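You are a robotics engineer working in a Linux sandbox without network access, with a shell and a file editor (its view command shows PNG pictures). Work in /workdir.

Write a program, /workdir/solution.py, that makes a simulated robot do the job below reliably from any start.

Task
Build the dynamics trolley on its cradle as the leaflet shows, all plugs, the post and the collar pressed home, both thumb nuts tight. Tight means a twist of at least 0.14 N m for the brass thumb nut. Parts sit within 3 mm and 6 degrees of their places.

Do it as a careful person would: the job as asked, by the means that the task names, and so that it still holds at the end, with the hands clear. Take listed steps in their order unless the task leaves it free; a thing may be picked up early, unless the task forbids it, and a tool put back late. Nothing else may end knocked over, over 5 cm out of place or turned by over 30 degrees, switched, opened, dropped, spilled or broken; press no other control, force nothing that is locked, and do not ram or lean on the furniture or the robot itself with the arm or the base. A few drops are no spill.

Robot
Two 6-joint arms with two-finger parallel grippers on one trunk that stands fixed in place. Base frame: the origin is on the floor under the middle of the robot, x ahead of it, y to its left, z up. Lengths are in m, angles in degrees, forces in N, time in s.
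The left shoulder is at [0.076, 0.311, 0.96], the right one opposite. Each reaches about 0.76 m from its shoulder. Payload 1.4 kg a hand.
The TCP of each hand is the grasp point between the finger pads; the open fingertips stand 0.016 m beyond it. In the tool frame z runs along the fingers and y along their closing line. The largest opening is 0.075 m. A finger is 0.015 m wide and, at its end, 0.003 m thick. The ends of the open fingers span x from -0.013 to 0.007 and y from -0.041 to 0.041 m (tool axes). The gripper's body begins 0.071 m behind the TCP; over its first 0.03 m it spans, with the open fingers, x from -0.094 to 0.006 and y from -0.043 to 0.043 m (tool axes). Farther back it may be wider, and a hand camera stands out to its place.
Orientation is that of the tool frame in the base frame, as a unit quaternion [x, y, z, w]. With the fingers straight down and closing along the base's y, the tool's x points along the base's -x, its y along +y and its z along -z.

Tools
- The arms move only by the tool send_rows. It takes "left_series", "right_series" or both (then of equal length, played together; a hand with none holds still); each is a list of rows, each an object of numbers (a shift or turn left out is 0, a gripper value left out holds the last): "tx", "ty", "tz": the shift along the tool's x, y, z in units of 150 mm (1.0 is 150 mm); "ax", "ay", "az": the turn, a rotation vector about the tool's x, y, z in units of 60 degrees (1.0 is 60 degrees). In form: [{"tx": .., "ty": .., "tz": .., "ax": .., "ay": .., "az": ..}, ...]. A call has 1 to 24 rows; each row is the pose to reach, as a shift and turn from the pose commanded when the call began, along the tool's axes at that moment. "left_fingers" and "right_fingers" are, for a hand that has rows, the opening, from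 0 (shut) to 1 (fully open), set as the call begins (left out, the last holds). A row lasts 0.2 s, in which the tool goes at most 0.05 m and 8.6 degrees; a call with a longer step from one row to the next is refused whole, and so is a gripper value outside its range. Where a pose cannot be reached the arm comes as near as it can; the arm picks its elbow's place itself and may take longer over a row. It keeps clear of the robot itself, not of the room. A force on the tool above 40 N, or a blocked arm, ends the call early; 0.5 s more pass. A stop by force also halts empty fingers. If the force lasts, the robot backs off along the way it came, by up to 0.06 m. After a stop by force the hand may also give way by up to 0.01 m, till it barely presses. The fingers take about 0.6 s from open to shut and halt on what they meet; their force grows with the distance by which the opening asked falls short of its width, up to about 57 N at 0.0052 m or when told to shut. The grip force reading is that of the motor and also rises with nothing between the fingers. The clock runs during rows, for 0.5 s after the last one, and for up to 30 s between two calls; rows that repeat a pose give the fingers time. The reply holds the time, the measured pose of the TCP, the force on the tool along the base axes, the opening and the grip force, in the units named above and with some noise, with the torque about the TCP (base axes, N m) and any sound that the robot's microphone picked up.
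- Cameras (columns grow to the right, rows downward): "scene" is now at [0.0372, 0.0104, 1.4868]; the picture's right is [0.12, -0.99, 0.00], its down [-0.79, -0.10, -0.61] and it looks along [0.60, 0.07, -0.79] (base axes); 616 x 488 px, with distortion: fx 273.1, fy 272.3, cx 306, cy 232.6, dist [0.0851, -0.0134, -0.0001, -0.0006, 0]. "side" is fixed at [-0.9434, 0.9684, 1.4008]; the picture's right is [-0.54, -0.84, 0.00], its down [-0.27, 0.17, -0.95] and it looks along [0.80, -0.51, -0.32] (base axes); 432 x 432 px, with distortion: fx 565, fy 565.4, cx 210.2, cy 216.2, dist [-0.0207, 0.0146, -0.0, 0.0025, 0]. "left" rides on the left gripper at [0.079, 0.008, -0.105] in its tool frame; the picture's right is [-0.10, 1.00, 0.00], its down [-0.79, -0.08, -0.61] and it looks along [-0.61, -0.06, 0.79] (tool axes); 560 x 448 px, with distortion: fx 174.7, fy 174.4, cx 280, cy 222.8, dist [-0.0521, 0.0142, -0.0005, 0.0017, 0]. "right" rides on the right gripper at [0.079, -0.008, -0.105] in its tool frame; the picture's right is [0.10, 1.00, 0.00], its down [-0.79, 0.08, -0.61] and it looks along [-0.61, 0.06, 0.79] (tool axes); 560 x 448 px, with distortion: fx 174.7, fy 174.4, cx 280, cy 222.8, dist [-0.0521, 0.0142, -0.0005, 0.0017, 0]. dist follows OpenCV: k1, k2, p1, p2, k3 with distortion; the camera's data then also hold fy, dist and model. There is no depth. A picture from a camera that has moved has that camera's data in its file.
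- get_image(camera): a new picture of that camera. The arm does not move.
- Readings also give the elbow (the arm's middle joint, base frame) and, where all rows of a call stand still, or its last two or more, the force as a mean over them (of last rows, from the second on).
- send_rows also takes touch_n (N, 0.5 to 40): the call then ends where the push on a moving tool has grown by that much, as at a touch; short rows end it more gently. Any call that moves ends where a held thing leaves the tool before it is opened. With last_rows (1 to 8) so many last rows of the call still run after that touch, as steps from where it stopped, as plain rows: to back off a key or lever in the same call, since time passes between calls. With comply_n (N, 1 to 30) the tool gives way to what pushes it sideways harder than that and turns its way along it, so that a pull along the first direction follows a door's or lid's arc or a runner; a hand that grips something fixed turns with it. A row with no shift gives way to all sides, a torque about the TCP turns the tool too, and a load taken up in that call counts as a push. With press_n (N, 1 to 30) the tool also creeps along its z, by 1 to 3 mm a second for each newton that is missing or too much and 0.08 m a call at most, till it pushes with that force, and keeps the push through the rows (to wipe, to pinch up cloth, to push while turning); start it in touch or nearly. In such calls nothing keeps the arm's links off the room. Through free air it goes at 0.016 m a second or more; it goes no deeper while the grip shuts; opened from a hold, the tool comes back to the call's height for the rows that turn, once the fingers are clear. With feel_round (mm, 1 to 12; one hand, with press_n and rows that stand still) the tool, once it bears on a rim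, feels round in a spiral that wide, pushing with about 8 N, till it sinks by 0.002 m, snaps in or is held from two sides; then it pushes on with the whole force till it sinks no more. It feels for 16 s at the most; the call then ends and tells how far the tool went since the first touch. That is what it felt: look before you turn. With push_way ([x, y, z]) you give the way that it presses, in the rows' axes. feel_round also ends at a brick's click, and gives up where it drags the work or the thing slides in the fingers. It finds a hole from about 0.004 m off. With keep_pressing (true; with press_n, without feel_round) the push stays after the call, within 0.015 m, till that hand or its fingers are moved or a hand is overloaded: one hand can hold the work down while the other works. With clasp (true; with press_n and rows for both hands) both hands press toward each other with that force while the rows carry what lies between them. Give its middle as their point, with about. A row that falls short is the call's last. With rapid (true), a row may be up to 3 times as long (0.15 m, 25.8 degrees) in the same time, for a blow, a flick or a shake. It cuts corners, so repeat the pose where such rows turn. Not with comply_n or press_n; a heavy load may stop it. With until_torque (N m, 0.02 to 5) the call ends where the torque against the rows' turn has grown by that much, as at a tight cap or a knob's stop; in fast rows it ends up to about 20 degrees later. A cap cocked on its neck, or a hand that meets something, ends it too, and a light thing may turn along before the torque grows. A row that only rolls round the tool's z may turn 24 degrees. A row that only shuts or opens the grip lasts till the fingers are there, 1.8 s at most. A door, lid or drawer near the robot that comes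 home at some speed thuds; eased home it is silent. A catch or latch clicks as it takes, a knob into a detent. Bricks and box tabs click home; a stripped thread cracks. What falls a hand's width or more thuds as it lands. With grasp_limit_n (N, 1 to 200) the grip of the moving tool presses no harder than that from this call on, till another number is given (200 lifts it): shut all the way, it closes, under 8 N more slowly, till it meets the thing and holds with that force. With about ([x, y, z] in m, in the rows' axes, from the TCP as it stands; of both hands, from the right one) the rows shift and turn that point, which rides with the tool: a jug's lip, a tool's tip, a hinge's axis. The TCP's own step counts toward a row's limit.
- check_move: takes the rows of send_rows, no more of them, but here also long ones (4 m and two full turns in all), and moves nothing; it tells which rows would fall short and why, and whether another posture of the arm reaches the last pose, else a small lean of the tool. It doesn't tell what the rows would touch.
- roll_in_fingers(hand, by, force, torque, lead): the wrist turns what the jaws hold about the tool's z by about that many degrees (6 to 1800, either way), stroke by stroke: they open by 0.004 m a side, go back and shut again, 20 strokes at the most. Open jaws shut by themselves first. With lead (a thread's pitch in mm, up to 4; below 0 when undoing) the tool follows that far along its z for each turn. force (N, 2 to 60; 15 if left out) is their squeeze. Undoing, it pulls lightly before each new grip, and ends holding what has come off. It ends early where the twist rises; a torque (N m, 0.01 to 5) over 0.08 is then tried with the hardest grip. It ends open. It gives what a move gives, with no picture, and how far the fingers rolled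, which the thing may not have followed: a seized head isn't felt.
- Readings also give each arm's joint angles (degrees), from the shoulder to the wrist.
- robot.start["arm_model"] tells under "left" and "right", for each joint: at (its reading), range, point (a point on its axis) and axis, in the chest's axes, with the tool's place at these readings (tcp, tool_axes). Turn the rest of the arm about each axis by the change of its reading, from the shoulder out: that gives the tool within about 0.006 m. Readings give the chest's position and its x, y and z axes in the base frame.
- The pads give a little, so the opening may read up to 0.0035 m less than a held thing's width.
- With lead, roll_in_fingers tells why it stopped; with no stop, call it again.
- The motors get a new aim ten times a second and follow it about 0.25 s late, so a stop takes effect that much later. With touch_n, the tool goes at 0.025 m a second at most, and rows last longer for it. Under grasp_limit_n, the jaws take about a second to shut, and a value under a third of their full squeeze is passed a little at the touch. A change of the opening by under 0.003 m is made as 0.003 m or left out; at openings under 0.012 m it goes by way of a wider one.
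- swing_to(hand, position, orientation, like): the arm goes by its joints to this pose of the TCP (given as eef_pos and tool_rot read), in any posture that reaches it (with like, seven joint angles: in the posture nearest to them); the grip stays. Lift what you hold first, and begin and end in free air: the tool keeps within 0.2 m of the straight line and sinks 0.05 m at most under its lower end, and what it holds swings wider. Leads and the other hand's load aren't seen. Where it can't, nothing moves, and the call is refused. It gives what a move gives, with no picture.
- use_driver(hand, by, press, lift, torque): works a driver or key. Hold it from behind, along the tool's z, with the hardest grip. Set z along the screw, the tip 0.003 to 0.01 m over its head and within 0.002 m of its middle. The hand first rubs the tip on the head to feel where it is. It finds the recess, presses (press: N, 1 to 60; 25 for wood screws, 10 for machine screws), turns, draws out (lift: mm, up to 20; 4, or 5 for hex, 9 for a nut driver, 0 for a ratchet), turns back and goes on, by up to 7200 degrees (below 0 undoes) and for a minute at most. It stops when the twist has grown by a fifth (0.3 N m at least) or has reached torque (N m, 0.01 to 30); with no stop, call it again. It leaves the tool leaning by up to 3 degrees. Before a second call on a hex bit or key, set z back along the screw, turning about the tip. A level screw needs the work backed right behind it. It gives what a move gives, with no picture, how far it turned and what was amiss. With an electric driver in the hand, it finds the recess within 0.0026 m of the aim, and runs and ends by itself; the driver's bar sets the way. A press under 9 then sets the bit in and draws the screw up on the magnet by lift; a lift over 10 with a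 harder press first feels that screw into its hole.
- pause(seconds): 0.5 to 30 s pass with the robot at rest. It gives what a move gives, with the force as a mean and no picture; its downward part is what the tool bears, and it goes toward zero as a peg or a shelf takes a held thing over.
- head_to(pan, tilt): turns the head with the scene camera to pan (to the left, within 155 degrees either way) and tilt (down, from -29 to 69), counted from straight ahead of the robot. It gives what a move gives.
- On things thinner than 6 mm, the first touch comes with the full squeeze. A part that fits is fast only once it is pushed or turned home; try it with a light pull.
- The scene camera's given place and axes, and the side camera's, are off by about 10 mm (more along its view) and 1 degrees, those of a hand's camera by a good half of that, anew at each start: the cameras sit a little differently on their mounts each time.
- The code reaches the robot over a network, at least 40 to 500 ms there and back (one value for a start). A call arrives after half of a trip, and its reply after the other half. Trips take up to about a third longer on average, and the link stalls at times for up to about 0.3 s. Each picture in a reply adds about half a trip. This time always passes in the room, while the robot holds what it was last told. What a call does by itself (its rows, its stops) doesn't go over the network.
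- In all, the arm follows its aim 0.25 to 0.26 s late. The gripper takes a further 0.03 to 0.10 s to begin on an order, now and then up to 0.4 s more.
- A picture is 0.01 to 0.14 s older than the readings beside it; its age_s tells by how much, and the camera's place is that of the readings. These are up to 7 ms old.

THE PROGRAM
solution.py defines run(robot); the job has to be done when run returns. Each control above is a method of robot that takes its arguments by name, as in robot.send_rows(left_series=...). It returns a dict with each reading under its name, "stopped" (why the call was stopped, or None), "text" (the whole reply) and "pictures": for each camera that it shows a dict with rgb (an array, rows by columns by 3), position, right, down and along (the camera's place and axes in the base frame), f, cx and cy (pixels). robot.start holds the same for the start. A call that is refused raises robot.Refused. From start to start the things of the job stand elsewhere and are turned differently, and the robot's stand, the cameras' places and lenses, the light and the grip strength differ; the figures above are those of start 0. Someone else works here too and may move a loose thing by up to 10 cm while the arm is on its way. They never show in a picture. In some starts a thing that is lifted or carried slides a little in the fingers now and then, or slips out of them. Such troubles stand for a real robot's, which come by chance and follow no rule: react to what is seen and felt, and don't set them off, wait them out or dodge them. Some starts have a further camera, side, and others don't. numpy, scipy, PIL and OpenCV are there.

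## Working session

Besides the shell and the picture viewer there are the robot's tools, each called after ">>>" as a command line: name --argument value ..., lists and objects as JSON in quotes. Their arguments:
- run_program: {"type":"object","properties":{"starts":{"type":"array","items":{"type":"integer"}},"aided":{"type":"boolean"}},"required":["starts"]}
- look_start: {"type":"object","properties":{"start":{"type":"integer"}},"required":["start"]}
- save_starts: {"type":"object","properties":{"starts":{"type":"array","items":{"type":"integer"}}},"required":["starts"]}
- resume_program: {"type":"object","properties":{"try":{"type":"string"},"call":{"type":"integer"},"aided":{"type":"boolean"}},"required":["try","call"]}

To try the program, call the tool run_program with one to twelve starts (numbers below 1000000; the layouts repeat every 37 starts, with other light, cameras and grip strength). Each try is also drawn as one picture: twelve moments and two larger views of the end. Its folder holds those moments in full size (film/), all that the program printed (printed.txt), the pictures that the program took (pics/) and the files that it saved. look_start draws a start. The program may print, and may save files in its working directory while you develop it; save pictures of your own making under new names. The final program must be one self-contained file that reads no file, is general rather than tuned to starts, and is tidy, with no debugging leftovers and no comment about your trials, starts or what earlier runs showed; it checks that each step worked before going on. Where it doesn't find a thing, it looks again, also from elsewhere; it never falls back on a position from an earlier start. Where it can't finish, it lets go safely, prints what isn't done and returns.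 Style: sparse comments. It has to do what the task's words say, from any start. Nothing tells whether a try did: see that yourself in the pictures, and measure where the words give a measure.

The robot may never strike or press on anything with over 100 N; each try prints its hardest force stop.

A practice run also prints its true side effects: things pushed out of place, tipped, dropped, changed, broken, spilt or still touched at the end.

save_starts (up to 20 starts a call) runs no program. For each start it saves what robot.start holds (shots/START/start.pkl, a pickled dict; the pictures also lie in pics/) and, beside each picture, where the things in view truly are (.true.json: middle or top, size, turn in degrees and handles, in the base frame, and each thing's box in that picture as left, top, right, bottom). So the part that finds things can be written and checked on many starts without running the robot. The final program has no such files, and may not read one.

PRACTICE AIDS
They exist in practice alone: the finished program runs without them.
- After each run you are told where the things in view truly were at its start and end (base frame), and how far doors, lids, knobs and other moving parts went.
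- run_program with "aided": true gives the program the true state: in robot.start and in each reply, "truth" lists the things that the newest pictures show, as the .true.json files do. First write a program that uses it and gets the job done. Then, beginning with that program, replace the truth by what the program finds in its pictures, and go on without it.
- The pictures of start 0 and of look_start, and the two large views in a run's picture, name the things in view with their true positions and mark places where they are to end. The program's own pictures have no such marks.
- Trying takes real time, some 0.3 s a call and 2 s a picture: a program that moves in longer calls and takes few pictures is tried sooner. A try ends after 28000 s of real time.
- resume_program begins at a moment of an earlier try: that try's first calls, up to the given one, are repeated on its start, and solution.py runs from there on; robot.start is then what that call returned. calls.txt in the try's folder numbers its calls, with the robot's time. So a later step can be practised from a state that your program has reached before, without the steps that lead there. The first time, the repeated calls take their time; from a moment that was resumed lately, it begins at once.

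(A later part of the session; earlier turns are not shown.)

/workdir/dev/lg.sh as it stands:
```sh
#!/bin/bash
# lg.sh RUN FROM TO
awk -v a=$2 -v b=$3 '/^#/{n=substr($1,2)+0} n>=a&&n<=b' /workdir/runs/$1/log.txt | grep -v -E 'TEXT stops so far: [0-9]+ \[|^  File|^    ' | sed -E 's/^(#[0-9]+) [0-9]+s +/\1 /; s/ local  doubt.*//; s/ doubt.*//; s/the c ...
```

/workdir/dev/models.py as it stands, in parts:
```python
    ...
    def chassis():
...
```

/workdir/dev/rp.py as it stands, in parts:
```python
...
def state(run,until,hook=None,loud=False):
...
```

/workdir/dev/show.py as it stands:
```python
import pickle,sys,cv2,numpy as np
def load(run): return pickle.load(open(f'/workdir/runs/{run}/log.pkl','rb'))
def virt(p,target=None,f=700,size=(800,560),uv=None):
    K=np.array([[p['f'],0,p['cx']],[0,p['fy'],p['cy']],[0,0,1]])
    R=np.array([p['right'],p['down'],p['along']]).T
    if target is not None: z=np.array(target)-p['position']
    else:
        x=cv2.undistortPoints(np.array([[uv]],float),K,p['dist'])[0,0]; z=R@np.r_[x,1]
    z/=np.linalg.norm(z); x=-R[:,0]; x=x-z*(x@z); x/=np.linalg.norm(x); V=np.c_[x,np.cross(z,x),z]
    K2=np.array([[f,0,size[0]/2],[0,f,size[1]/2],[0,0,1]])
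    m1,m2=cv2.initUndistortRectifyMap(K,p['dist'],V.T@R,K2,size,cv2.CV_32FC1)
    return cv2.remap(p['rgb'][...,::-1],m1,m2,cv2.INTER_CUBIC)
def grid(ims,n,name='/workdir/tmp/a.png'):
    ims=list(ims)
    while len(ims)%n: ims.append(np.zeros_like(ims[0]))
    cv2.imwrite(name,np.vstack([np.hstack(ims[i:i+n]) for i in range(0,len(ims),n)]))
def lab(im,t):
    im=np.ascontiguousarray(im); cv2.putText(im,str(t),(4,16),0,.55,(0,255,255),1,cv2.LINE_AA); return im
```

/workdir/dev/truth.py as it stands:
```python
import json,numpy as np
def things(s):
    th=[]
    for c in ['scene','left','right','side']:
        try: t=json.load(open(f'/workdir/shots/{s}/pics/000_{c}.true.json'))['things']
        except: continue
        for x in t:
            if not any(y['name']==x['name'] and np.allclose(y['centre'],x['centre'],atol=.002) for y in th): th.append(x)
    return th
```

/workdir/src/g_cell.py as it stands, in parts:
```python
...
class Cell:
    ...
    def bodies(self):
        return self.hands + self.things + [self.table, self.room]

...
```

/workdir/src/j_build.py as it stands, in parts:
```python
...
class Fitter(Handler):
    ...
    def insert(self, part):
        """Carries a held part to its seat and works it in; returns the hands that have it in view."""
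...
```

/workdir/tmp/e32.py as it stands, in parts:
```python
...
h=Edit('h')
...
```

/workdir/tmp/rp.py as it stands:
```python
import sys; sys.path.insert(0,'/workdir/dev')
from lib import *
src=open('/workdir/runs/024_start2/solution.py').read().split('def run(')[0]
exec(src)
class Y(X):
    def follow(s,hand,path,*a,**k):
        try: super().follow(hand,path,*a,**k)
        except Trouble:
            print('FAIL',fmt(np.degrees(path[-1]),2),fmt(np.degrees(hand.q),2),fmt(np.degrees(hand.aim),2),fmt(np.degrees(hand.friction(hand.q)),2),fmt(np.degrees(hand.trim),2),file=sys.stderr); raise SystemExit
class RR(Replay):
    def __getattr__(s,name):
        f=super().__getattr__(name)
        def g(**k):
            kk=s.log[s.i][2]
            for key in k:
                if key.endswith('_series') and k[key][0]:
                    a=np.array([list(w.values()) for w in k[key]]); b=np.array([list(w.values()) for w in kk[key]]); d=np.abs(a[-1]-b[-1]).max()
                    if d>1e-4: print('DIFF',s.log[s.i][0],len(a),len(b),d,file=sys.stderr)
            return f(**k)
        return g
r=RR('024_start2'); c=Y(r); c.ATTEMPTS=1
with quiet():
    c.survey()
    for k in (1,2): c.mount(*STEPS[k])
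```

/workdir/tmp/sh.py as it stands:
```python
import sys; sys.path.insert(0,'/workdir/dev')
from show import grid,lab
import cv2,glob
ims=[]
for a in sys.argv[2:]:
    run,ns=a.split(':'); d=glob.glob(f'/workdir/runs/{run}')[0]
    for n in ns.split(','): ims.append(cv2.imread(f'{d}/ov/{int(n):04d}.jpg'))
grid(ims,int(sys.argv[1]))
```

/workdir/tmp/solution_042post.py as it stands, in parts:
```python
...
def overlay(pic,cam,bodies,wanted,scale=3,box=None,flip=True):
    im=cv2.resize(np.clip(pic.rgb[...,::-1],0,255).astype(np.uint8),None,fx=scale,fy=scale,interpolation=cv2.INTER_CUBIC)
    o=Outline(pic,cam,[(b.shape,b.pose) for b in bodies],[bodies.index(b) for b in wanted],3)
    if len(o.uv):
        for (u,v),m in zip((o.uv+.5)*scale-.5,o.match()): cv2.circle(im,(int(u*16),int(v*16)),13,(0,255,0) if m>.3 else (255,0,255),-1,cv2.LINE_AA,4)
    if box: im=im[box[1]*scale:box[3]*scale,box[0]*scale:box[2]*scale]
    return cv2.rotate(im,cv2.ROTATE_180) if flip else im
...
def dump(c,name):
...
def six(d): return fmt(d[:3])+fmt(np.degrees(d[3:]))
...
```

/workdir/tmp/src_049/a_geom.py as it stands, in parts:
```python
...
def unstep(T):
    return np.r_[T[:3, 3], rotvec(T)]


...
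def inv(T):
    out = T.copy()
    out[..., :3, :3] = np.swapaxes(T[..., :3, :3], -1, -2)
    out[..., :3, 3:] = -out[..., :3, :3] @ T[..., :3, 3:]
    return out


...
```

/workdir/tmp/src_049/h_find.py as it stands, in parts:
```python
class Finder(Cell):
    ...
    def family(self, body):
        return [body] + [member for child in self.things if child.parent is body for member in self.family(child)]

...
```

```bash
cd /workdir && bash dev/lg.sh 049_start342 2503 2560 | cut -c1-150 | head -60; sed -n 120,220p dev/lib.py
```

```text
#2506 PLAN clip 5.6 [('r', 30, 50)] 3s
#2508 look r board 0.75 clip 0.75
#2512 look r board 0.76 clip 0.74
#2517 closed 29.3/29.6 [-1.4 -1.8 -0.7][0.4 -0.2 0]
#2518 look r board 0.82 clip 0.52
#2525 locate rl 0.63 moved [0.2 -0.5 0.1][0.2 -0.2 1.8] T? 
#2528 locate rl 0.51 moved [-0.1 -0.1 0.1][-0.2 0 -0.1] T? 
#2535 settle 3.17 in 6
#2535 ready [0.4 1.7 21.7]2 T? F[-2 0 -0]
#2536 sunk [4.1 3.1 11.8]2 T? F[-7 -6 2]
#2545 swept 9 [6.1 -2.4 11.9]2 T? F[2 2 2]
#2547 gauge 5.7 [5.8 -2.0 4.6]3 T? F[-5 -4 8]
#2547 ENTER clip True [5.8 -2.0 4.6]3 T? F[-5 -4 8] lean 48
#2549 press [0 0 -11] [3.9 -2.6 -0.6]4 T? F[-5 -2 15] [-5 -2 15]
#2550 press [0 0 -15] [3.4 -3.4 -7.0]5 T? F[-4 -2 19] [-4 -2 19]
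#2551 press [-2 2 -15] [2.9 0.7 -6.1]5 T? F[-3 -6 22] [-3 -6 22]
#2552 press [2 -2 -15] [9.8 -7.0 -5.2]5 T? F[-6 2 22] [-6 2 22]
#2555 TROUBLE IndexError list index out of range fit746<see801<look1028<look2873<study2068<press_home2460<press_home2915<insert2249<bring2703<fit2776<
Traceback (most recent call last):
IndexError: list index out of range
            r=super().review(part,eyes); s.say('REVIEW',part.name,f'{r:.2f}',s.state(part)); return r
        def poke(s,part,*a):
            s.say('POKE',part.name); return super().poke(part,*a)
        def follow(s,hand,path,*a,**k):
            try: super().follow(hand,path,*a,**k)
            except Trouble: s.say('FOLLOW',fmt(np.degrees(path[-1])),fmt(np.degrees(hand.q-path[-1]))); raise
        def persist(s,what,action):
            def act(attempt):
                try: return action(attempt)
                except Exception as e:
                    s.say('TROUBLE',type(e).__name__,e,'<'.join(f.name+str(f.lineno) for f in traceback.extract_tb(e.__traceback__)[::-1] if 'lib.py' not in f.filename)); raise
            return super().persist(what,act)
        def mount(s,name,*a):
            super().mount(name,*a); s.say('DONE',len(STEPS)-len(s.todo),name,f'cpu {time.process_time():.0f}')
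            try: dump(s,f's{s.robot.n}.pkl')
            except Exception as e: s.say('no dump',repr(e))
        def draw_out(s,part):
            if part.forced: s.say('DRAW OUT',part.name)
            super().draw_out(part)
        def compare(s):
            told=s.__dict__.setdefault('_told',{})
            for t in s.robot.truth or []:
                ps=[p for p in s.parts if p.name==NAMES.get(t['name'])]
                if ps and all(p.found for p in ps) and s.robot.n>14:
                    d=min((np.array(t['centre'])*1000-apply(p.pose,p.shape.centre) for p in ps),key=norm)
                    if norm(d)>9 and norm(told.get(t['name'],0)-d)>6: s.say('  TRUTH',t['name'],fmt(d,0),t['centre'],t['yaw'],t['tilt']); told[t['name']]=d
        def settle(s,hand,*a,**k):
            n=s.robot.n; r=super().settle(hand,*a,**k)
            if r>1: s.say(f'  settle {r:.2f} in',s.robot.n-n)
            return r
        def picture(s,hand,p,wanted,n=None):
            n=n or s.robot.n
            os.makedirs('ov',exist_ok=True)
            uv=hand.picture.project(apply(inv(hand.camera.pose),apply(p.pose,p.shape.centre)))
            u,v=np.clip(uv,(90,70),hand.picture.size-(90,70)).astype(int)
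            try: cv2.imwrite(f'ov/{n:04d}.jpg',lab(overlay(hand.picture,hand.camera.pose,s.bodies(),list(wanted),3,(u-90,v-70,u+90,v+70)),f'{n} {hand.name[0]} {p.name}'))
            except Exception as e: print(e)
        def twists(s,*a):
            out=[]
            try:
                for t in super().twists(*a): out.append(t); yield t
            finally: s.say('  twists',fmt(out,2),a[1].turned,f'{a[0].opening:.1f}')
        def strokes(s,*a):
            h,g=super().strokes(*a); s.say('STROKES',h.name,len(g),round(np.degrees(np.arccos(np.clip(-g[0,2,2],-1,1))))); return h,g
        def close_on(s,part,grip,*a):
            try: super().close_on(part,grip,*a)
            finally: s.say('  closed',f'{grip.hand.opening:.1f}/{grip.width:.1f}',six(unstep(inv(part.pose@grip.pose)@grip.hand.pose)))
        def plan(s,part,*a):
            t=time.time(); r=super().plan(part,*a); s.focus=part
            lean=lambda T:round(np.degrees(np.arccos(np.clip(-T[2,2],-1,1))))
            s.say('PLAN',part.name,f'{r[0]:.1f}',[(g.hand.name[0],round(float(g.width)),lean(part.pose@g.pose)) for g in r[1] or []],f'{time.time()-t:.0f}s'); return r
        def rel(s,a,b):
            ts={NAMES.get(t['name']):t for t in s.robot.last_truth or []}
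            if a not in ts or b not in ts: return 'R?'
            return 'R'+fmt((np.array(ts[a]['centre'])-ts[b]['centre'])*1000)+f" tilt {ts[a]['tilt']} yaw {ts[a]['yaw']}/{ts[b]['yaw']}"
        def shift_board(s,way,whim):
            b=s.knob.parent; before=b.pose; s.say('SHIFT',fmt(way,0))
            super().shift_board(way,whim); s.say('SHIFTED',six(unstep(inv(before)@b.pose)),'off',six(unstep(inv(s.cradle.pose@b.place)@b.pose)))
        def examine(s,card):
            before=card.local.copy(); s.mute=True
            try: super().examine(card)
            finally: s.mute=False
            s.say('EXAMINE moved',six(unstep(inv(before)@card.local)),s.true(card),'tilt',round(np.degrees(np.arccos(card.pose[2,2]))),f'{s.showing(card,s.hands):.2f}')
            for e in s.hands: s.picture(e,card,[card]+s.hands,e.pn)
        def centre(s,card,eyes):
            s.say('CENTRE',s.state(card),s.rel('card','clip')); super().centre(card,eyes); s.say('CENTRED',s.state(card),s.rel('card','clip'))
        def confirm(s,part,*a):
            try: super().confirm(part,*a)
            finally:
                if part.name=='card': s.say('CARD',s.state(part),s.rel('card','clip'))
        def mind_pins(s,part,views):
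            before=part.local.copy(); super().mind_pins(part,views); s.say('  pins',part.name,'flipped' if angle(before,part.local)>90 else 'kept')
        def square_up(s,part):
            before=part.pose; super().square_up(part); s.say('  square',six(unstep(inv(before)@part.pose)))
        def inspect(s,part,spot):
            r=super().inspect(part,spot); s.say('inspect',part.name,fmt(spot),f'{r:.2f}',fmt(part.middle,0),fmt(part.pose[:3,2],2),s.true(part)); return r
    Dev.__qualname__=Dev.__name__='Dev'; globals()['Dev']=Dev
    return Dev
def sheet(run,ns,cols=3):
    d=glob.glob(f'/workdir/runs/{run}*')[0]
    fs=[f for f in sorted(glob.glob(d+'/ov/*.jpg')) if int(f[-8:-4]) in ns]
    grid([cv2.imread(f) for f in fs],cols)
import contextlib
TOP=globals().get('Builder') or Turner
def refresh(c):
    c.cradle.shape=cradle_shape(); c.chassis.shape=chassis_shape(); c.table.shape,c.room.shape=room_shapes(*c.cradle.pose[:2,3])
    for b,(extras,_) in zip(c.boards,BOARDS): b.shape=Shape(BOARD,*extras)
@contextlib.contextmanager
def quiet():
    with open('log.txt','w') as f, contextlib.redirect_stdout(f): yield
    print(''.join(open('log.txt').readlines()[-1:])[:200])
def zoom(run,ns,cols=3,crop=(120,90,420,330),s=1):
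    d=glob.glob(f'/workdir/runs/{run}*')[0]; ims=[]
    for n in ns:
        im=cv2.imread(f'{d}/ov/{n:04d}.jpg')[crop[1]:crop[3],crop[0]:crop[2]]; ims.append(lab(cv2.resize(im,None,fx=s,fy=s,interpolation=cv2.INTER_AREA if s<1 else cv2.INTER_CUBIC),n))
    grid(ims,cols)
class Again:
    """Replays a recorded run; raises Halt at call `until`."""
    Refused=type('Refused',(Exception,),{})
    class Halt(BaseException): pass
    def __init__(s,run,n=0,until=10**9):
```

```bash
cd /workdir && ls runs/049_start342/ov | awk '$1>"0350" && $1<"0400"' | tr '\n' ' '; bash dev/lg.sh 049_start342 700 1540 | grep -v -E 'sunk|swept|ready|settle|ENTER tow eye False' | cut -c1-150 | head -80; python3 tmp/sh.py 3 049_start342:354,355,385,386,392,393
```

```text
0354.jpg 0355.jpg 0357.jpg 0358.jpg 0362.jpg 0363.jpg 0366.jpg 0367.jpg 0370.jpg 0371.jpg 0374.jpg 0375.jpg 0381.jpg 0382.jpg 0385.jpg 0386.jpg 0392.jpg 0393.jpg 0395.jpg 0396.jpg #704 PLAN tow eye 4.1 [('r', 17, 60)] 0s
#709 scan 0.44 T?
#709 scan 0.55 T?
#709 scan 0.53 T?
#711 scan 0.54 T?
#711 EXAMINE moved [0.5 -2.7 -0.3][0.1 -0.3 2.2] T? tilt 31 0.54
#718 locate rl 0.38 moved [-0.3 0 0.1][0 0.3 -0.3] T? 
#721 locate rl 0.39 moved [-0.1 0 -0.1][-0.4 0 -0.2] T? 
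#826 locate rl 0.40 moved [-0.1 0.4 0.1][-0.1 -0.1 -0.4] T? 
#853 gauge inf [0 3.9 6.8]0 T? F[-3 -3 9]
#880 gauge inf [-0.5 3.9 7.2]1 T? F[-4 -5 10]
#908 gauge inf [0.2 4.1 7.6]1 T? F[-3 -4 10]
#939 locate rl 0.35 moved [-0.1 2.1 0.4][1.0 0 -0.3] T? 
#969 gauge inf [0.4 3.3 7.4]0 T? F[-2 -1 10]
#998 gauge inf [-0.2 2.9 7.1]1 T? F[-3 -2 10]
#1054 TROUBLE Trouble the tow eye does not go in insert2255<bring2703<fit2776<act2925
Fitting the tow eye, attempt 2: the tow eye does not go in.
#1066 look r cradle 0.38 tow eye 0.80
#1069 look r cradle 0.44 tow eye 0.52
#1069 pins tow eye kept
#1069 PLAN tow eye 7.6 [('r', 17, 17)] 0s
#1072 look r cradle 0.43 tow eye 0.77
#1077 look r cradle 0.39 tow eye 0.58
#1082 closed 16.8/17.4 [-0.4 0.9 0.6][-0.1 0.3 0]
#1083 look r cradle 0.37 tow eye 0.71
#1089 scan 0.25 T?
#1089 scan 0.57 T?
#1089 scan 0.56 T?
#1091 scan 0.57 T?
#1091 EXAMINE moved [1.1 -2.8 -3.0][-11.5 -3.7 -0.9] T? tilt 41 0.57
#1098 locate rl 0.40 moved [0 -0.1 0.1][-0.4 0.3 -0.6] T? 
#1101 locate rl 0.19 moved [0.1 0 0.1][-0.5 0.2 0.1] T? 
#1197 locate rl 0.20 moved [-0.2 0.2 -0.3][2.4 -0.5 0.8] T? 
#1305 locate rl 0.27 moved [0 0.5 1.8][2.5 -0.1 0.3] T? 
#1393 TROUBLE Trouble the tow eye does not go in insert2255<bring2703<fit2776<act2925
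Fitting the tow eye, attempt 3: the tow eye does not go in.
#1397 PLAN tow eye 7.7 [('r', 17, 68)] 0s
#1402 scan 0.42 T?
#1402 scan 0.46 T?
#1402 scan 0.46 T?
#1404 scan 0.48 T?
#1404 EXAMINE moved [0.1 0 1.6][6.5 0.6 -0.6] T? tilt 31 0.48
#1411 locate rl 0.26 moved [0.1 0.1 0][1.0 0 0] T? 
#1414 locate rl 0.26 moved [0.6 0.2 0.2][-0.1 -0.6 0.1] T? 
#1442 gauge 12.1 [-2.6 0.9 6.3]4 T? F[-3 -4 10]
#1471 gauge 12.0 [-3.5 -0.4 7.2]4 T? F[-2 -2 10]
#1512 gauge 11.5 [-5.7 2.7 5.6]2 T? F[-3 -4 9]
#1516 locate rl 0.38 moved [-0.3 3.5 -5.4][-1.5 -0.1 -0.5] T? 
#1526 gauge 5.9 [-3.3 2.3 -2.7]2 T? F[-1 -1 11]
#1526 ENTER tow eye True [-3.3 2.3 -2.7]2 T? F[-1 -1 11] lean 60
#1528 press [0 0 -11] [-9.1 3.0 -11.7]3 T? F[-3 -1 16] [-3 -1 16]
#1529 TEXT heard: snap [-5.2 -3.2 22.0]
#1529 press [1 1 -15] [-12.9 3.5 -20.9]4 T? F[-5 -3 22] [-5 -3 22]
#1531 HOME tow eye True [-6.7 1.2 -3.6]3 T? F[-4 -5 -1]
#1533 DONE 5 tow eye cpu 113
#1537 PLAN buffer 4.1 [('r', 17, 20)] 2s
#1539 look r board 0.72 buffer 0.75
```

View /workdir/tmp/a.png

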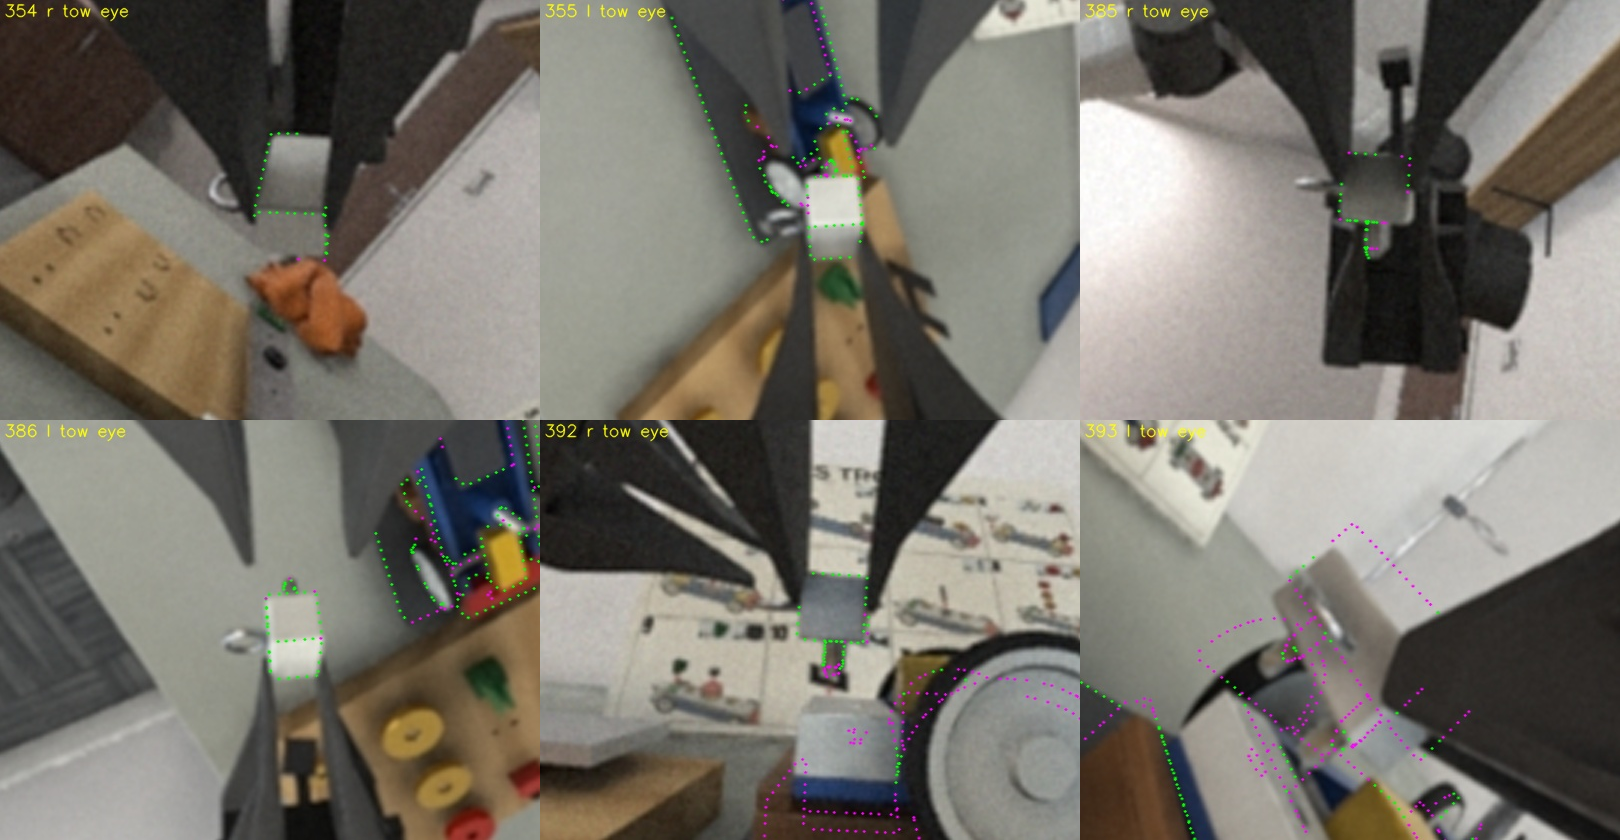

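```bash
cd /workdir && cat > tmp/r1.py <<'EOF'
import sys; sys.path.insert(0,'/workdir/dev')
from rp import *
out=sys.stdout
def hook(c):
    fit=c.belief.fit
    def f(picture,camera,bodies,group):
        b=[h.pose for h in c.hands]; cr=c.cradle.pose; ch=c.chassis.local.copy(); cams=[h.camera.local.copy() for h in c.hands]
        r=fit(picture,camera,bodies,group)
        print(c.robot.n,camera.name[0],' '.join(f'{g.name}:{r.get(g,9):.2f}' for g in group[:3]),len(group),'|',' '.join(six(unstep(inv(p)@h.pose)) for p,h in zip(b,c.hands) if h.camera is camera),'cam',' '.join(six(unstep(inv(h.mount)@h.camera.local)) for h in c.hands if h.camera is camera),'ch',six(unstep(c.chassis.local)),file=out)
        return r
    c.belief.fit=f
c=state(sys.argv[1],int(sys.argv[2]),hook)
EOF
OMP_NUM_THREADS=1 SRC=/workdir/tmp/src_049 python3 tmp/r1.py 049_start342 398 2>&1 | sed -E 's/-?\b0\.0([] ])/0\1/g' | cut -c1-200
```

```text
340 r right:0.73 1 | [0 0 0.1][0 0 -0.1] cam [-5.6 -6.3 3.4][0.1 0.3 -0.1] ch [0.3 0.6 -0.1][0.2 0 0.1]
340 r board:0.76 card:0.85 clip:0.66 13 | [-0.3 5.4 -1.1][0.1 0 0.2] cam [-5.7 -6.4 3.4][0.1 0.3 -0.1] ch [0.3 0.6 -0.1][0.2 0 0.1]
343 r right:0.70 1 | [0 0 0][0 0 0] cam [-5.5 -6.4 3.4][0.1 0.3 0] ch [0.3 0.6 -0.1][0.2 0 0.1]
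343 r board:0.76 card:0.89 clip:0.72 13 | [-0.5 3.8 -0.4][0.1 -0.1 -0.1] cam [-5.5 -6.4 3.4][0.1 0.3 0] ch [0.3 0.6 -0.1][0.2 0 0.1]
349 r board:0.74 card:0.88 clip:0.73 13 | [0.6 0.3 1.1][-0.1 0.1 0.1] cam [-5.5 -6.4 3.4][0.1 0.3 0] ch [0.3 0.6 -0.1][0.2 0 0.1]
354 r cradle:0.37 chassis:0.38 ballast:0.28 21 | [4.5 -1.8 1.4][0.4 0.7 -0.2] cam [-5.5 -6.4 3.4][0.1 0.2 0] ch [0.3 0.7 -0.1][0.2 0 0.1]
354 r left:9.00 1 | [0 0 0][0 0 0] cam [-5.5 -6.4 3.4][0.1 0.2 0] ch [0.3 0.7 -0.1][0.2 0 0.1]
355 l left:0.70 1 | [0 0 0][0 0 0] cam [1.9 0.6 7.4][0 -0.1 -0.6] ch [0.3 0.7 -0.1][0.2 0 0.1]
355 l cradle:0.57 chassis:0.35 ballast:0.16 22 | [2.3 -2.8 1.6][-0.3 -0.9 0.3] cam [1.9 0.5 7.4][0 -0.1 -0.6] ch [0.3 0.6 -0.1][0.2 0 0.1]
355 r tow eye:0.72 1 | [0 0 0][0 0 0] cam [-5.5 -6.3 3.1][0.1 0.2 -0.1] ch [0.3 0.6 -0.1][0.2 0 0.1]
355 l tow eye:0.28 1 | [0 0 0][0 0 0] cam [1.9 0.5 7.4][0 -0.1 -0.6] ch [0.3 0.6 -0.1][0.2 0 0.1]
355 r tow eye:0.71 1 | [0 0 0][0 0 0] cam [-5.5 -6.3 3.1][0.1 0.2 -0.1] ch [0.3 0.6 -0.1][0.2 0 0.1]
355 l tow eye:0.67 1 | [-0.2 0 -0.1][0 0 0] cam [1.9 0.5 7.4][0 -0.1 -0.6] ch [0.3 0.6 -0.1][0.2 0 0.1]
355 l tow eye:0.64 1 | [-0.1 0 -0.1][0 0 0] cam [1.9 0.5 7.4][0 -0.1 -0.6] ch [0.3 0.6 -0.1][0.2 0 0.1]
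355 r tow eye:0.74 1 | [0 0 -0.1][0 0 0] cam [-5.4 -6.3 3.1][0.1 0.2 -0.1] ch [0.3 0.6 -0.1][0.2 0 0.1]
355 r tow eye:0.78 1 | [0 0 0][0 0 0] cam [-5.5 -6.3 3.1][0.1 0.2 -0.1] ch [0.3 0.6 -0.1][0.2 0 0.1]
355 l tow eye:0.65 1 | [-0.1 0 -0.1][0 0 0] cam [1.9 0.5 7.4][0 -0.1 -0.6] ch [0.3 0.6 -0.1][0.2 0 0.1]
355 l tow eye:0.63 1 | [-0.1 0 -0.1][0 0 0] cam [1.9 0.5 7.4][0 -0.1 -0.6] ch [0.3 0.6 -0.1][0.2 0 0.1]
355 r tow eye:0.74 1 | [0 0 -0.1][0 0 0] cam [-5.4 -6.3 3.1][0.1 0.2 -0.1] ch [0.3 0.6 -0.1][0.2 0 0.1]
357 r cradle:0.40 chassis:0.38 ballast:0.25 21 | [0.1 -0.2 0][0 0 0.1] cam [-5.5 -6.3 3.1][0.1 0.2 -0.1] ch [0.3 0.7 -0.1][0.2 0 0.1]
357 r left:9.00 1 | [0 0 0][0 0 0] cam [-5.5 -6.3 3.1][0.1 0.2 -0.1] ch [0.3 0.7 -0.1][0.2 0 0.1]
358 l left:0.74 1 | [0 0 0][0 0 0] cam [1.9 0.5 7.4][0 -0.1 -0.6] ch [0.3 0.7 -0.1][0.2 0 0.1]
358 l cradle:0.57 chassis:0.44 ballast:0.15 22 | [-0.4 0.4 0][-0.1 -0.1 -0.2] cam [1.9 0.5 7.4][0 -0.1 -0.6] ch [0.3 0.7 -0.1][0.2 0 0.1]
358 r tow eye:0.74 1 | [0 0 0][0 0 0] cam [-5.5 -6.2 2.8][0.1 0.2 -0.1] ch [0.3 0.7 -0.1][0.2 0 0.1]
358 l tow eye:0.59 1 | [0.1 0 0][0 0 0] cam [1.9 0.5 7.4][0 -0.1 -0.6] ch [0.3 0.7 -0.1][0.2 0 0.1]
358 r tow eye:0.74 1 | [0 0 0][0 0 0] cam [-5.5 -6.2 2.8][0.1 0.2 -0.1] ch [0.3 0.7 -0.1][0.2 0 0.1]
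358 l tow eye:0.58 1 | [0.1 -0.1 0][0 0 0] cam [1.9 0.5 7.4][0 -0.1 -0.6] ch [0.3 0.7 -0.1][0.2 0 0.1]
358 l tow eye:0.58 1 | [0 0 0][0 0 0] cam [1.9 0.5 7.4][0 -0.1 -0.6] ch [0.3 0.7 -0.1][0.2 0 0.1]
358 r tow eye:0.74 1 | [0.1 0 0][0 0 0] cam [-5.5 -6.2 2.8][0.1 0.2 -0.1] ch [0.3 0.7 -0.1][0.2 0 0.1]
358 r tow eye:0.74 1 | [0 0 0][0 0 0] cam [-5.5 -6.2 2.8][0.1 0.2 -0.1] ch [0.3 0.7 -0.1][0.2 0 0.1]
358 l tow eye:0.59 1 | [0.1 0 0][0 0 0] cam [1.9 0.5 7.4][0 -0.1 -0.6] ch [0.3 0.7 -0.1][0.2 0 0.1]
358 l tow eye:0.58 1 | [0 0 0][0 0 0] cam [1.9 0.5 7.4][0 -0.1 -0.6] ch [0.3 0.7 -0.1][0.2 0 0.1]
358 r tow eye:0.74 1 | [0.1 0 0][0 0 0] cam [-5.5 -6.2 2.8][0.1 0.2 -0.1] ch [0.3 0.7 -0.1][0.2 0 0.1]
362 r tow eye:0.76 1 | [0 0 0][0 0 0] cam [-5.5 -6.2 2.8][0.1 0.2 -0.1] ch [0.3 0.7 -0.1][0.2 0 0.1]
363 l tow eye:0.68 1 | [-0.2 0 0.4][0 -0.1 0] cam [1.9 0.5 7.4][0 -0.1 -0.6] ch [0.3 0.7 -0.1][0.2 0 0.1]
367 r right:0.50 1 | [0 0 0][0 0 0] cam [-5.4 -6.2 2.8][0.1 0.2 -0.1] ch [0.3 0.7 -0.1][0.2 0 0.1]
367 l tow eye:0.70 1 | [0 0 0][0 0 0] cam [1.9 0.5 7.4][0 -0.1 -0.6] ch [0.3 0.7 -0.1][0.2 0 0.1]
367 r tow eye:0.89 1 | [2.6 1.9 0.2][-0.3 0.4 0.2] cam [-5.4 -6.2 2.8][0.1 0.2 -0.1] ch [0.3 0.7 -0.1][0.2 0 0.1]
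370 l cradle:0.44 chassis:0.52 ballast:0.43 21 | [-1.5 -0.6 0.4][0.2 -0.2 0.5] cam [1.9 0.5 7.4][0 -0.1 -0.6] ch [0.3 0.7 -0.1][0.2 0 0.1]
370 l right:0.82 1 | [0.1 -0.1 0.2][0 0 0] cam [1.9 0.5 7.4][0 -0.1 -0.6] ch [0.3 0.7 -0.1][0.2 0 0.1]
371 r right:0.74 1 | [0 0 0][0 0 0] cam [-5.4 -6.2 2.9][0.1 0.2 0] ch [0.3 0.7 -0.1][0.2 0 0.1]
371 r cradle:0.14 chassis:0.17 ballast:0.27 22 | [2.2 0.4 -1.4][0.1 0.7 0.6] cam [-5.4 -6.1 2.8][0.1 0.2 0] ch [0.3 0.7 -0.1][0.2 0 0.1]
371 l tow eye:0.74 1 | [0 0 0][0 0 0] cam [1.9 0.5 7.4][0 -0.1 -0.6] ch [0.3 0.7 -0.1][0.2 0 0.1]
371 r tow eye:0.82 1 | [0 0.2 -0.1][0 0 0] cam [-5.3 -6.1 2.8][0.1 0.2 0] ch [0.3 0.7 -0.1][0.2 0 0.1]
374 l cradle:0.47 chassis:0.52 ballast:0.43 21 | [-0.1 0.1 0][0 0 0.1] cam [1.9 0.5 7.4][0 -0.1 -0.6] ch [0.3 0.7 -0.1][0.2 0 0.1]
374 l right:0.77 1 | [-0.1 0.1 0][0 0 0] cam [1.9 0.5 7.4][0 -0.1 -0.6] ch [0.3 0.7 -0.1][0.2 0 0.1]
375 r right:0.78 1 | [0 0 0][0 0 0] cam [-5.2 -6.1 2.8][0.1 0.1 0] ch [0.3 0.7 -0.1][0.2 0 0.1]
375 r cradle:0.41 chassis:0.18 ballast:0.33 22 | [2.1 -0.3 -3.0][0 0.5 0.3] cam [-5.1 -5.9 2.6][0.1 0.1 0] ch [0.3 0.7 -0.1][0.2 0 0.1]
375 l tow eye:0.72 1 | [0 0 0][0 0 0] cam [1.9 0.5 7.4][0 -0.1 -0.6] ch [0.3 0.7 -0.1][0.2 0 0.1]
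375 r tow eye:0.65 1 | [0.1 0.3 -0.1][0 0 0] cam [-5.1 -5.9 2.6][0.1 0.1 0] ch [0.3 0.7 -0.1][0.2 0 0.1]
381 l tow eye:0.71 1 | [0 0 0][0 0 0] cam [1.9 0.5 7.4][0 0 -0.6] ch [0.3 0.7 -0.1][0.2 0 0.1]
382 r tow eye:0.61 1 | [0.1 0.6 0.7][-0.1 0 -0.1] cam [-5.1 -5.9 2.6][0.1 0.1 0] ch [0.3 0.7 -0.1][0.2 0 0.1]
386 l left:0.77 1 | [0 0 0][0 0 0] cam [1.9 0.5 7.4][0 0 -0.6] ch [0.3 0.7 -0.1][0.2 0 0.1]
386 r tow eye:0.65 1 | [0 0 -0.1][0 0 0] cam [-5.1 -5.9 2.6][0.1 0.1 0] ch [0.3 0.7 -0.1][0.2 0 0.1]
386 l tow eye:0.64 1 | [0.8 -0.8 -0.9][0.1 0.2 -0.2] cam [1.9 0.5 7.4][0 0 -0.6] ch [0.3 0.7 -0.1][0.2 0 0.1]
386 r tow eye:0.67 1 | [0 0 -0.1][0 0 0] cam [-5.1 -5.9 2.6][0.1 0.1 0] ch [0.3 0.7 -0.1][0.2 0 0.1]
386 l tow eye:0.63 1 | [0.9 -0.8 -0.9][0.1 0.2 -0.3] cam [1.9 0.5 7.4][0 0 -0.6] ch [0.3 0.7 -0.1][0.2 0 0.1]
386 l tow eye:0.66 1 | [0.8 -0.9 -1.2][0.2 0.1 0] cam [1.9 0.5 7.4][0 0 -0.6] ch [0.3 0.7 -0.1][0.2 0 0.1]
386 r tow eye:0.64 1 | [0.2 -0.1 -0.2][0.1 0 0] cam [-5.1 -5.9 2.6][0.1 0.1 0] ch [0.3 0.7 -0.1][0.2 0 0.1]
386 r tow eye:0.66 1 | [0.1 -0.1 -0.1][0 0 0] cam [-5.1 -5.9 2.6][0.1 0.1 0] ch [0.3 0.7 -0.1][0.2 0 0.1]
386 l tow eye:0.66 1 | [1.0 -0.4 -0.9][0.1 0.2 -0.4] cam [1.9 0.5 7.4][0 0 -0.6] ch [0.3 0.7 -0.1][0.2 0 0.1]
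386 l tow eye:0.63 1 | [0.4 -1.0 -0.9][0.2 0 0.1] cam [1.9 0.5 7.4][0 0 -0.6] ch [0.3 0.7 -0.1][0.2 0 0.1]
386 r tow eye:0.69 1 | [0.3 -0.1 -0.2][0.1 0 0] cam [-5.1 -5.9 2.6][0.1 0.1 0] ch [0.3 0.7 -0.1][0.2 0 0.1]
392 r cradle:0.44 chassis:0.17 ballast:0.20 7 | [-4.2 2.1 3.2][-0.5 -0.9 1.3] cam [-5.1 -5.9 2.6][0.1 0.1 0] ch [0.3 0.7 -0.1][0.2 0 0.1]
393 l cradle:0.64 chassis:0.20 ballast:0.36 7 | [-2.7 0.9 3.5][0.8 -1.0 2.3] cam [1.9 0.4 7.4][0 -0.1 -0.6] ch [0.3 0.7 -0.1][0.2 0 0.1]
393 r tow eye:0.53 1 | [0 0 0][0 0 0] cam [-5.1 -5.9 2.6][0.1 0.1 0] ch [0.3 0.7 -0.1][0.2 0 0.1]
393 l tow eye:0.00 1 | [0 0 0][0 0 0] cam [1.9 0.4 7.4][0 -0.1 -0.6] ch [0.3 0.7 -0.1][0.2 0 0.1]
393 r tow eye:0.53 1 | [0 0 0][0 0 0] cam [-5.1 -5.9 2.6][0.1 0.1 0] ch [0.3 0.7 -0.1][0.2 0 0.1]
393 l tow eye:0.00 1 | [0 0 0][0 0 0] cam [1.9 0.4 7.4][0 -0.1 -0.6] ch [0.3 0.7 -0.1][0.2 0 0.1]
393 l tow eye:0.26 1 | [0 0.1 0.1][0 0 0] cam [1.9 0.4 7.4][0 -0.1 -0.6] ch [0.3 0.7 -0.1][0.2 0 0.1]
393 r tow eye:0.00 1 | [0 0 0][0 0 0] cam [-5.1 -5.9 2.6][0.1 0.1 0] ch [0.3 0.7 -0.1][0.2 0 0.1]
393 r tow eye:0.57 1 | [0 0 0][0 0 0] cam [-5.1 -5.9 2.6][0.1 0.1 0] ch [0.3 0.7 -0.1][0.2 0 0.1]
393 l tow eye:0.00 1 | [0 0 0][0 0 0] cam [1.9 0.4 7.4][0 -0.1 -0.6] ch [0.3 0.7 -0.1][0.2 0 0.1]
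393 l tow eye:0.27 1 | [0 0.1 0.1][0 0 0] cam [1.9 0.4 7.4][0 -0.1 -0.6] ch [0.3 0.7 -0.1][0.2 0 0.1]
393 r tow eye:0.00 1 | [0 0 0][0 0 0] cam [-5.1 -5.9 2.6][0.1 0.1 0] ch [0.3 0.7 -0.1][0.2 0 0.1]
395 r cradle:0.43 chassis:0.22 ballast:0.13 7 | [1.7 -0.3 1.5][-0.2 0.3 0.2] cam [-5.2 -5.9 2.6][0.1 0.1 0] ch [0.3 0.7 -0.1][0.2 0 0.1]
396 l cradle:0.62 chassis:0.21 ballast:0.50 7 | [0.3 -0.1 0][0.3 0.1 0.1] cam [1.9 0.4 7.4][0 -0.1 -0.6] ch [0.3 0.7 -0.1][0.2 0 0.1]
396 r tow eye:0.48 1 | [0 0 0][0 0 0] cam [-5.2 -5.9 2.6][0.1 0.1 0] ch [0.3 0.7 -0.1][0.2 0 0.1]
396 l tow eye:0.00 1 | [0 0 0][0 0 0] cam [1.9 0.4 7.4][0 -0.1 -0.6] ch [0.3 0.7 -0.1][0.2 0 0.1]
396 r tow eye:0.45 1 | [0 0 0][0 0 0] cam [-5.2 -5.9 2.6][0.1 0.1 0] ch [0.3 0.7 -0.1][0.2 0 0.1]
396 l tow eye:0.00 1 | [0 0 0][0 0 0] cam [1.9 0.4 7.4][0 -0.1 -0.6] ch [0.3 0.7 -0.1][0.2 0 0.1]
396 l tow eye:0.27 1 | [0 0 -0.1][0 0 0] cam [1.9 0.4 7.4][0 -0.1 -0.6] ch [0.3 0.7 -0.1][0.2 0 0.1]
396 r tow eye:0.00 1 | [0 0 0][0 0 0] cam [-5.2 -5.9 2.6][0.1 0.1 0] ch [0.3 0.7 -0.1][0.2 0 0.1]
396 r tow eye:0.47 1 | [0 0 0][0 0 0] cam [-5.2 -5.9 2.6][0.1 0.1 0] ch [0.3 0.7 -0.1][0.2 0 0.1]
396 l tow eye:0.00 1 | [0 0 0][0 0 0] cam [1.9 0.4 7.4][0 -0.1 -0.6] ch [0.3 0.7 -0.1][0.2 0 0.1]
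396 l tow eye:0.30 1 | [0 0 -0.1][0 0 0] cam [1.9 0.4 7.4][0 -0.1 -0.6] ch [0.3 0.7 -0.1][0.2 0 0.1]
396 r tow eye:0.00 1 | [0 0 0][0 0 0] cam [-5.2 -5.9 2.6][0.1 0.1 0] ch [0.3 0.7 -0.1][0.2 0 0.1]
```

```bash
cd /workdir && bash dev/lg.sh 049_start342 164 336 | grep -v -E 'sunk|ready|settle' | cut -c1-130; OMP_NUM_THREADS=1 SRC=/workdir/tmp/src_049 python3 tmp/r1.py 049_start342 333 2>&1 | grep cradle | sed -E 's/-?\b0\.0([] ])/0\1/g; s/cam.*ch/ch/' | cut -c1-200
```

```text
#167 PLAN keeper 6.8 [('r', 17, 60)] 7s
#170 look r board 0.58 keeper 0.66
#173 look r board 0.38 keeper 0.73
#179 closed 17.1/17.2 [-1.6 0.6 1.0][0.2 0.1 0.1]
#180 look r board 0.43 keeper 0.50
#187 locate rl 0.54 moved [-1.4 0 0.1][-1.4 0.2 -0.2] T? 
#190 locate rl 0.57 moved [0.3 0.2 -0.2][0.1 -0.1 -0.5] T? 
#220 swept 22 [-1.3 0.2 8.7]1 T? F[1 1 2]
#222 gauge 9.6 [-1.5 -0.4 4.5]1 T? F[0 -1 8]
#222 ENTER keeper False [-1.5 -0.4 4.5]1 T? F[0 -1 8] lean 60
#249 swept 21 [-0.2 -1.7 8.3]0 T? F[1 1 1]
#251 gauge 5.6 [-0.4 -2.5 1.3]1 T? F[4 0 10]
#251 ENTER keeper True [-0.4 -2.5 1.3]1 T? F[4 0 10] lean 59
#254 press [0 0 -11] [-1.8 -2.8 -3.3]1 T? F[1 -0 15] [1 -0 15]
#255 TEXT heard: snap [-1.5 0.9 19.6]
#255 press [0 0 -15] [-2.8 -3.8 -9.0]1 T? F[-2 1 20] [-2 1 20]
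#257 HOME keeper True [-0.1 -1.2 1.1]1 T? F[1 0 1]
#259 DONE 3 keeper cpu 39
#266 look l cradle 0.56
#268 look l cradle 0.55
#268 pins keeper kept
#268 inspect keeper [431.0 169.0 758.0] 0.86 [432 165 748] [0.10 0.99 -0.03] T?
#268 PLAN keeper 11.7 [('l', 40, 9), ('r', 40, 142)] 1s
#270 look l cradle 0.57 keeper 0.69
#272 look l cradle 0.61 keeper 0.67
#276 closed 39.1/39.6 [-0.4 -0.9 -1.0][0.2 -0.2 0.1]
#277 look l cradle 0.64 keeper 0.74
#284 locate lr 0.65 moved [0.1 1.5 0][1.8 0.2 0.2] T? 
#287 locate lr 0.64 moved [0.1 -1.6 -0.7][0.2 0.2 0.2] T? 
#292 closed 38.9/39.6 [0.9 1.1 -1.2][-0.2 -0.3 0.1]
#293 look l keeper 0.76 keeper 0.76
#294 look r keeper 0.46 keeper 0.46
#298 locate rl 0.60 moved [0.6 0.4 0.1][0 0.8 -1.3] T? 
#305 locate rl 0.54 moved [-0.6 4.1 1.9][-4.9 -0.4 1.2] T? 
#308 locate rl 0.35 moved [-0.3 1.0 -0.3][-0.5 0.1 -0.5] T? 
#325 swept 14 [-2.2 0.1 7.6]0 T? F[-1 0 2]
#327 gauge 6.4 [-3.3 1.4 -0.6]2 T? F[-0 2 9]
#327 ENTER keeper True [-3.3 1.4 -0.6]2 T? F[-0 2 9] lean 54
#329 press [0 0 -11] [-7.4 1.7 -9.9]3 T? F[-1 -2 14] [-1 -2 14]
#330 TEXT heard: snap [-1.0 0.1 20.5]
#330 press [0 0 -15] [-10.1 2.1 -16.6]3 T? F[-1 0 20] [-1 0 20]
#332 HOME keeper True [-2.3 -0.4 -0.1]1 T? F[-2 -1 1]
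#334 DONE 4 keeper cpu 52
264 s cradle:0.63 chassis:0.60 ballast:0.30 6 |  ch [0.2 0.9 0][0.2 0.1 0]
266 l cradle:0.56 chassis:0.70 ballast:9.00 21 | [-1.2 3.6 -1.6][-0.3 -0.5 -0.7] ch [0.3 0.8 0][0.2 0 0]
268 l cradle:0.55 chassis:0.61 ballast:0.66 21 | [0.3 1.9 -0.4][-0.5 0.7 0] ch [0.3 0.8 0][0.2 0 0]
270 l cradle:0.57 chassis:0.66 ballast:0.68 9 | [1.7 0.3 -0.2][0.2 0 -0.3] ch [0.4 0.7 -0.1][0.2 0 0.1]
272 l cradle:0.61 chassis:0.62 ballast:0.56 9 | [-1.4 0.7 -1.4][-0.3 0.2 0.2] ch [0.4 0.7 -0.1][0.2 0 0.1]
277 l cradle:0.64 chassis:0.65 ballast:0.77 9 | [0.7 0.6 0.4][0 -0.2 -0.1] ch [0.4 0.7 -0.1][0.2 0 0.1]
283 l cradle:0.51 chassis:0.57 ballast:9.00 21 | [0.3 -0.4 0.6][0 -0.3 -0.1] ch [0.4 0.7 -0.1][0.2 0 0.1]
284 r cradle:9.00 chassis:9.00 ballast:9.00 22 | [4.4 0.5 -2.0][-0.1 0.8 0.2] ch [0.4 0.7 -0.1][0.2 0 0]
286 l cradle:0.51 chassis:0.55 ballast:9.00 21 | [-0.1 0.2 -0.5][0 0 0] ch [0.4 0.7 -0.1][0.2 0 0]
287 r cradle:9.00 chassis:9.00 ballast:9.00 22 | [1.6 0.5 -0.8][-0.2 0.3 0.3] ch [0.4 0.7 -0.1][0.2 0 0]
304 r cradle:0.53 chassis:0.66 ballast:0.61 6 | [4.2 1.7 -1.2][-0.1 -0.1 -0.1] ch [0.3 0.7 -0.1][0.2 0 0.1]
305 l cradle:0.52 chassis:0.49 ballast:0.36 6 | [-0.7 1.4 -2.2][-0.4 -0.1 0] ch [0.4 0.6 -0.1][0.2 0 0.1]
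307 r cradle:0.49 chassis:0.64 ballast:0.66 6 | [0.2 -2.7 3.9][-0.2 -0.2 -0.1] ch [0.3 0.6 -0.1][0.2 0 0.1]
308 l cradle:0.51 chassis:0.50 ballast:0.56 6 | [0 0 -0.3][0 0 0] ch [0.3 0.6 -0.1][0.2 0 0.1]
327 r cradle:0.53 chassis:0.68 ballast:0.85 6 | [-7.0 -1.1 -1.5][0.2 -0.9 -0.2] ch [0.3 0.6 -0.1][0.3 0 0.1]
```

```bash
cd /workdir && cat > tmp/r2.py <<'EOF'
import sys; sys.path.insert(0,'/workdir/dev')
from rp import *
c=state('049_start342',393)
dump(c,'/workdir/tmp/c342.pkl')
ims=[overlay(h.picture,h.camera.pose,c.bodies(),c.family(c.cradle),2,(80,60,500,440)) for h in c.hands]
grid(ims,2)
EOF
OMP_NUM_THREADS=1 SRC=/workdir/tmp/src_049 python3 tmp/r2.py
```

```text
(no output)
```

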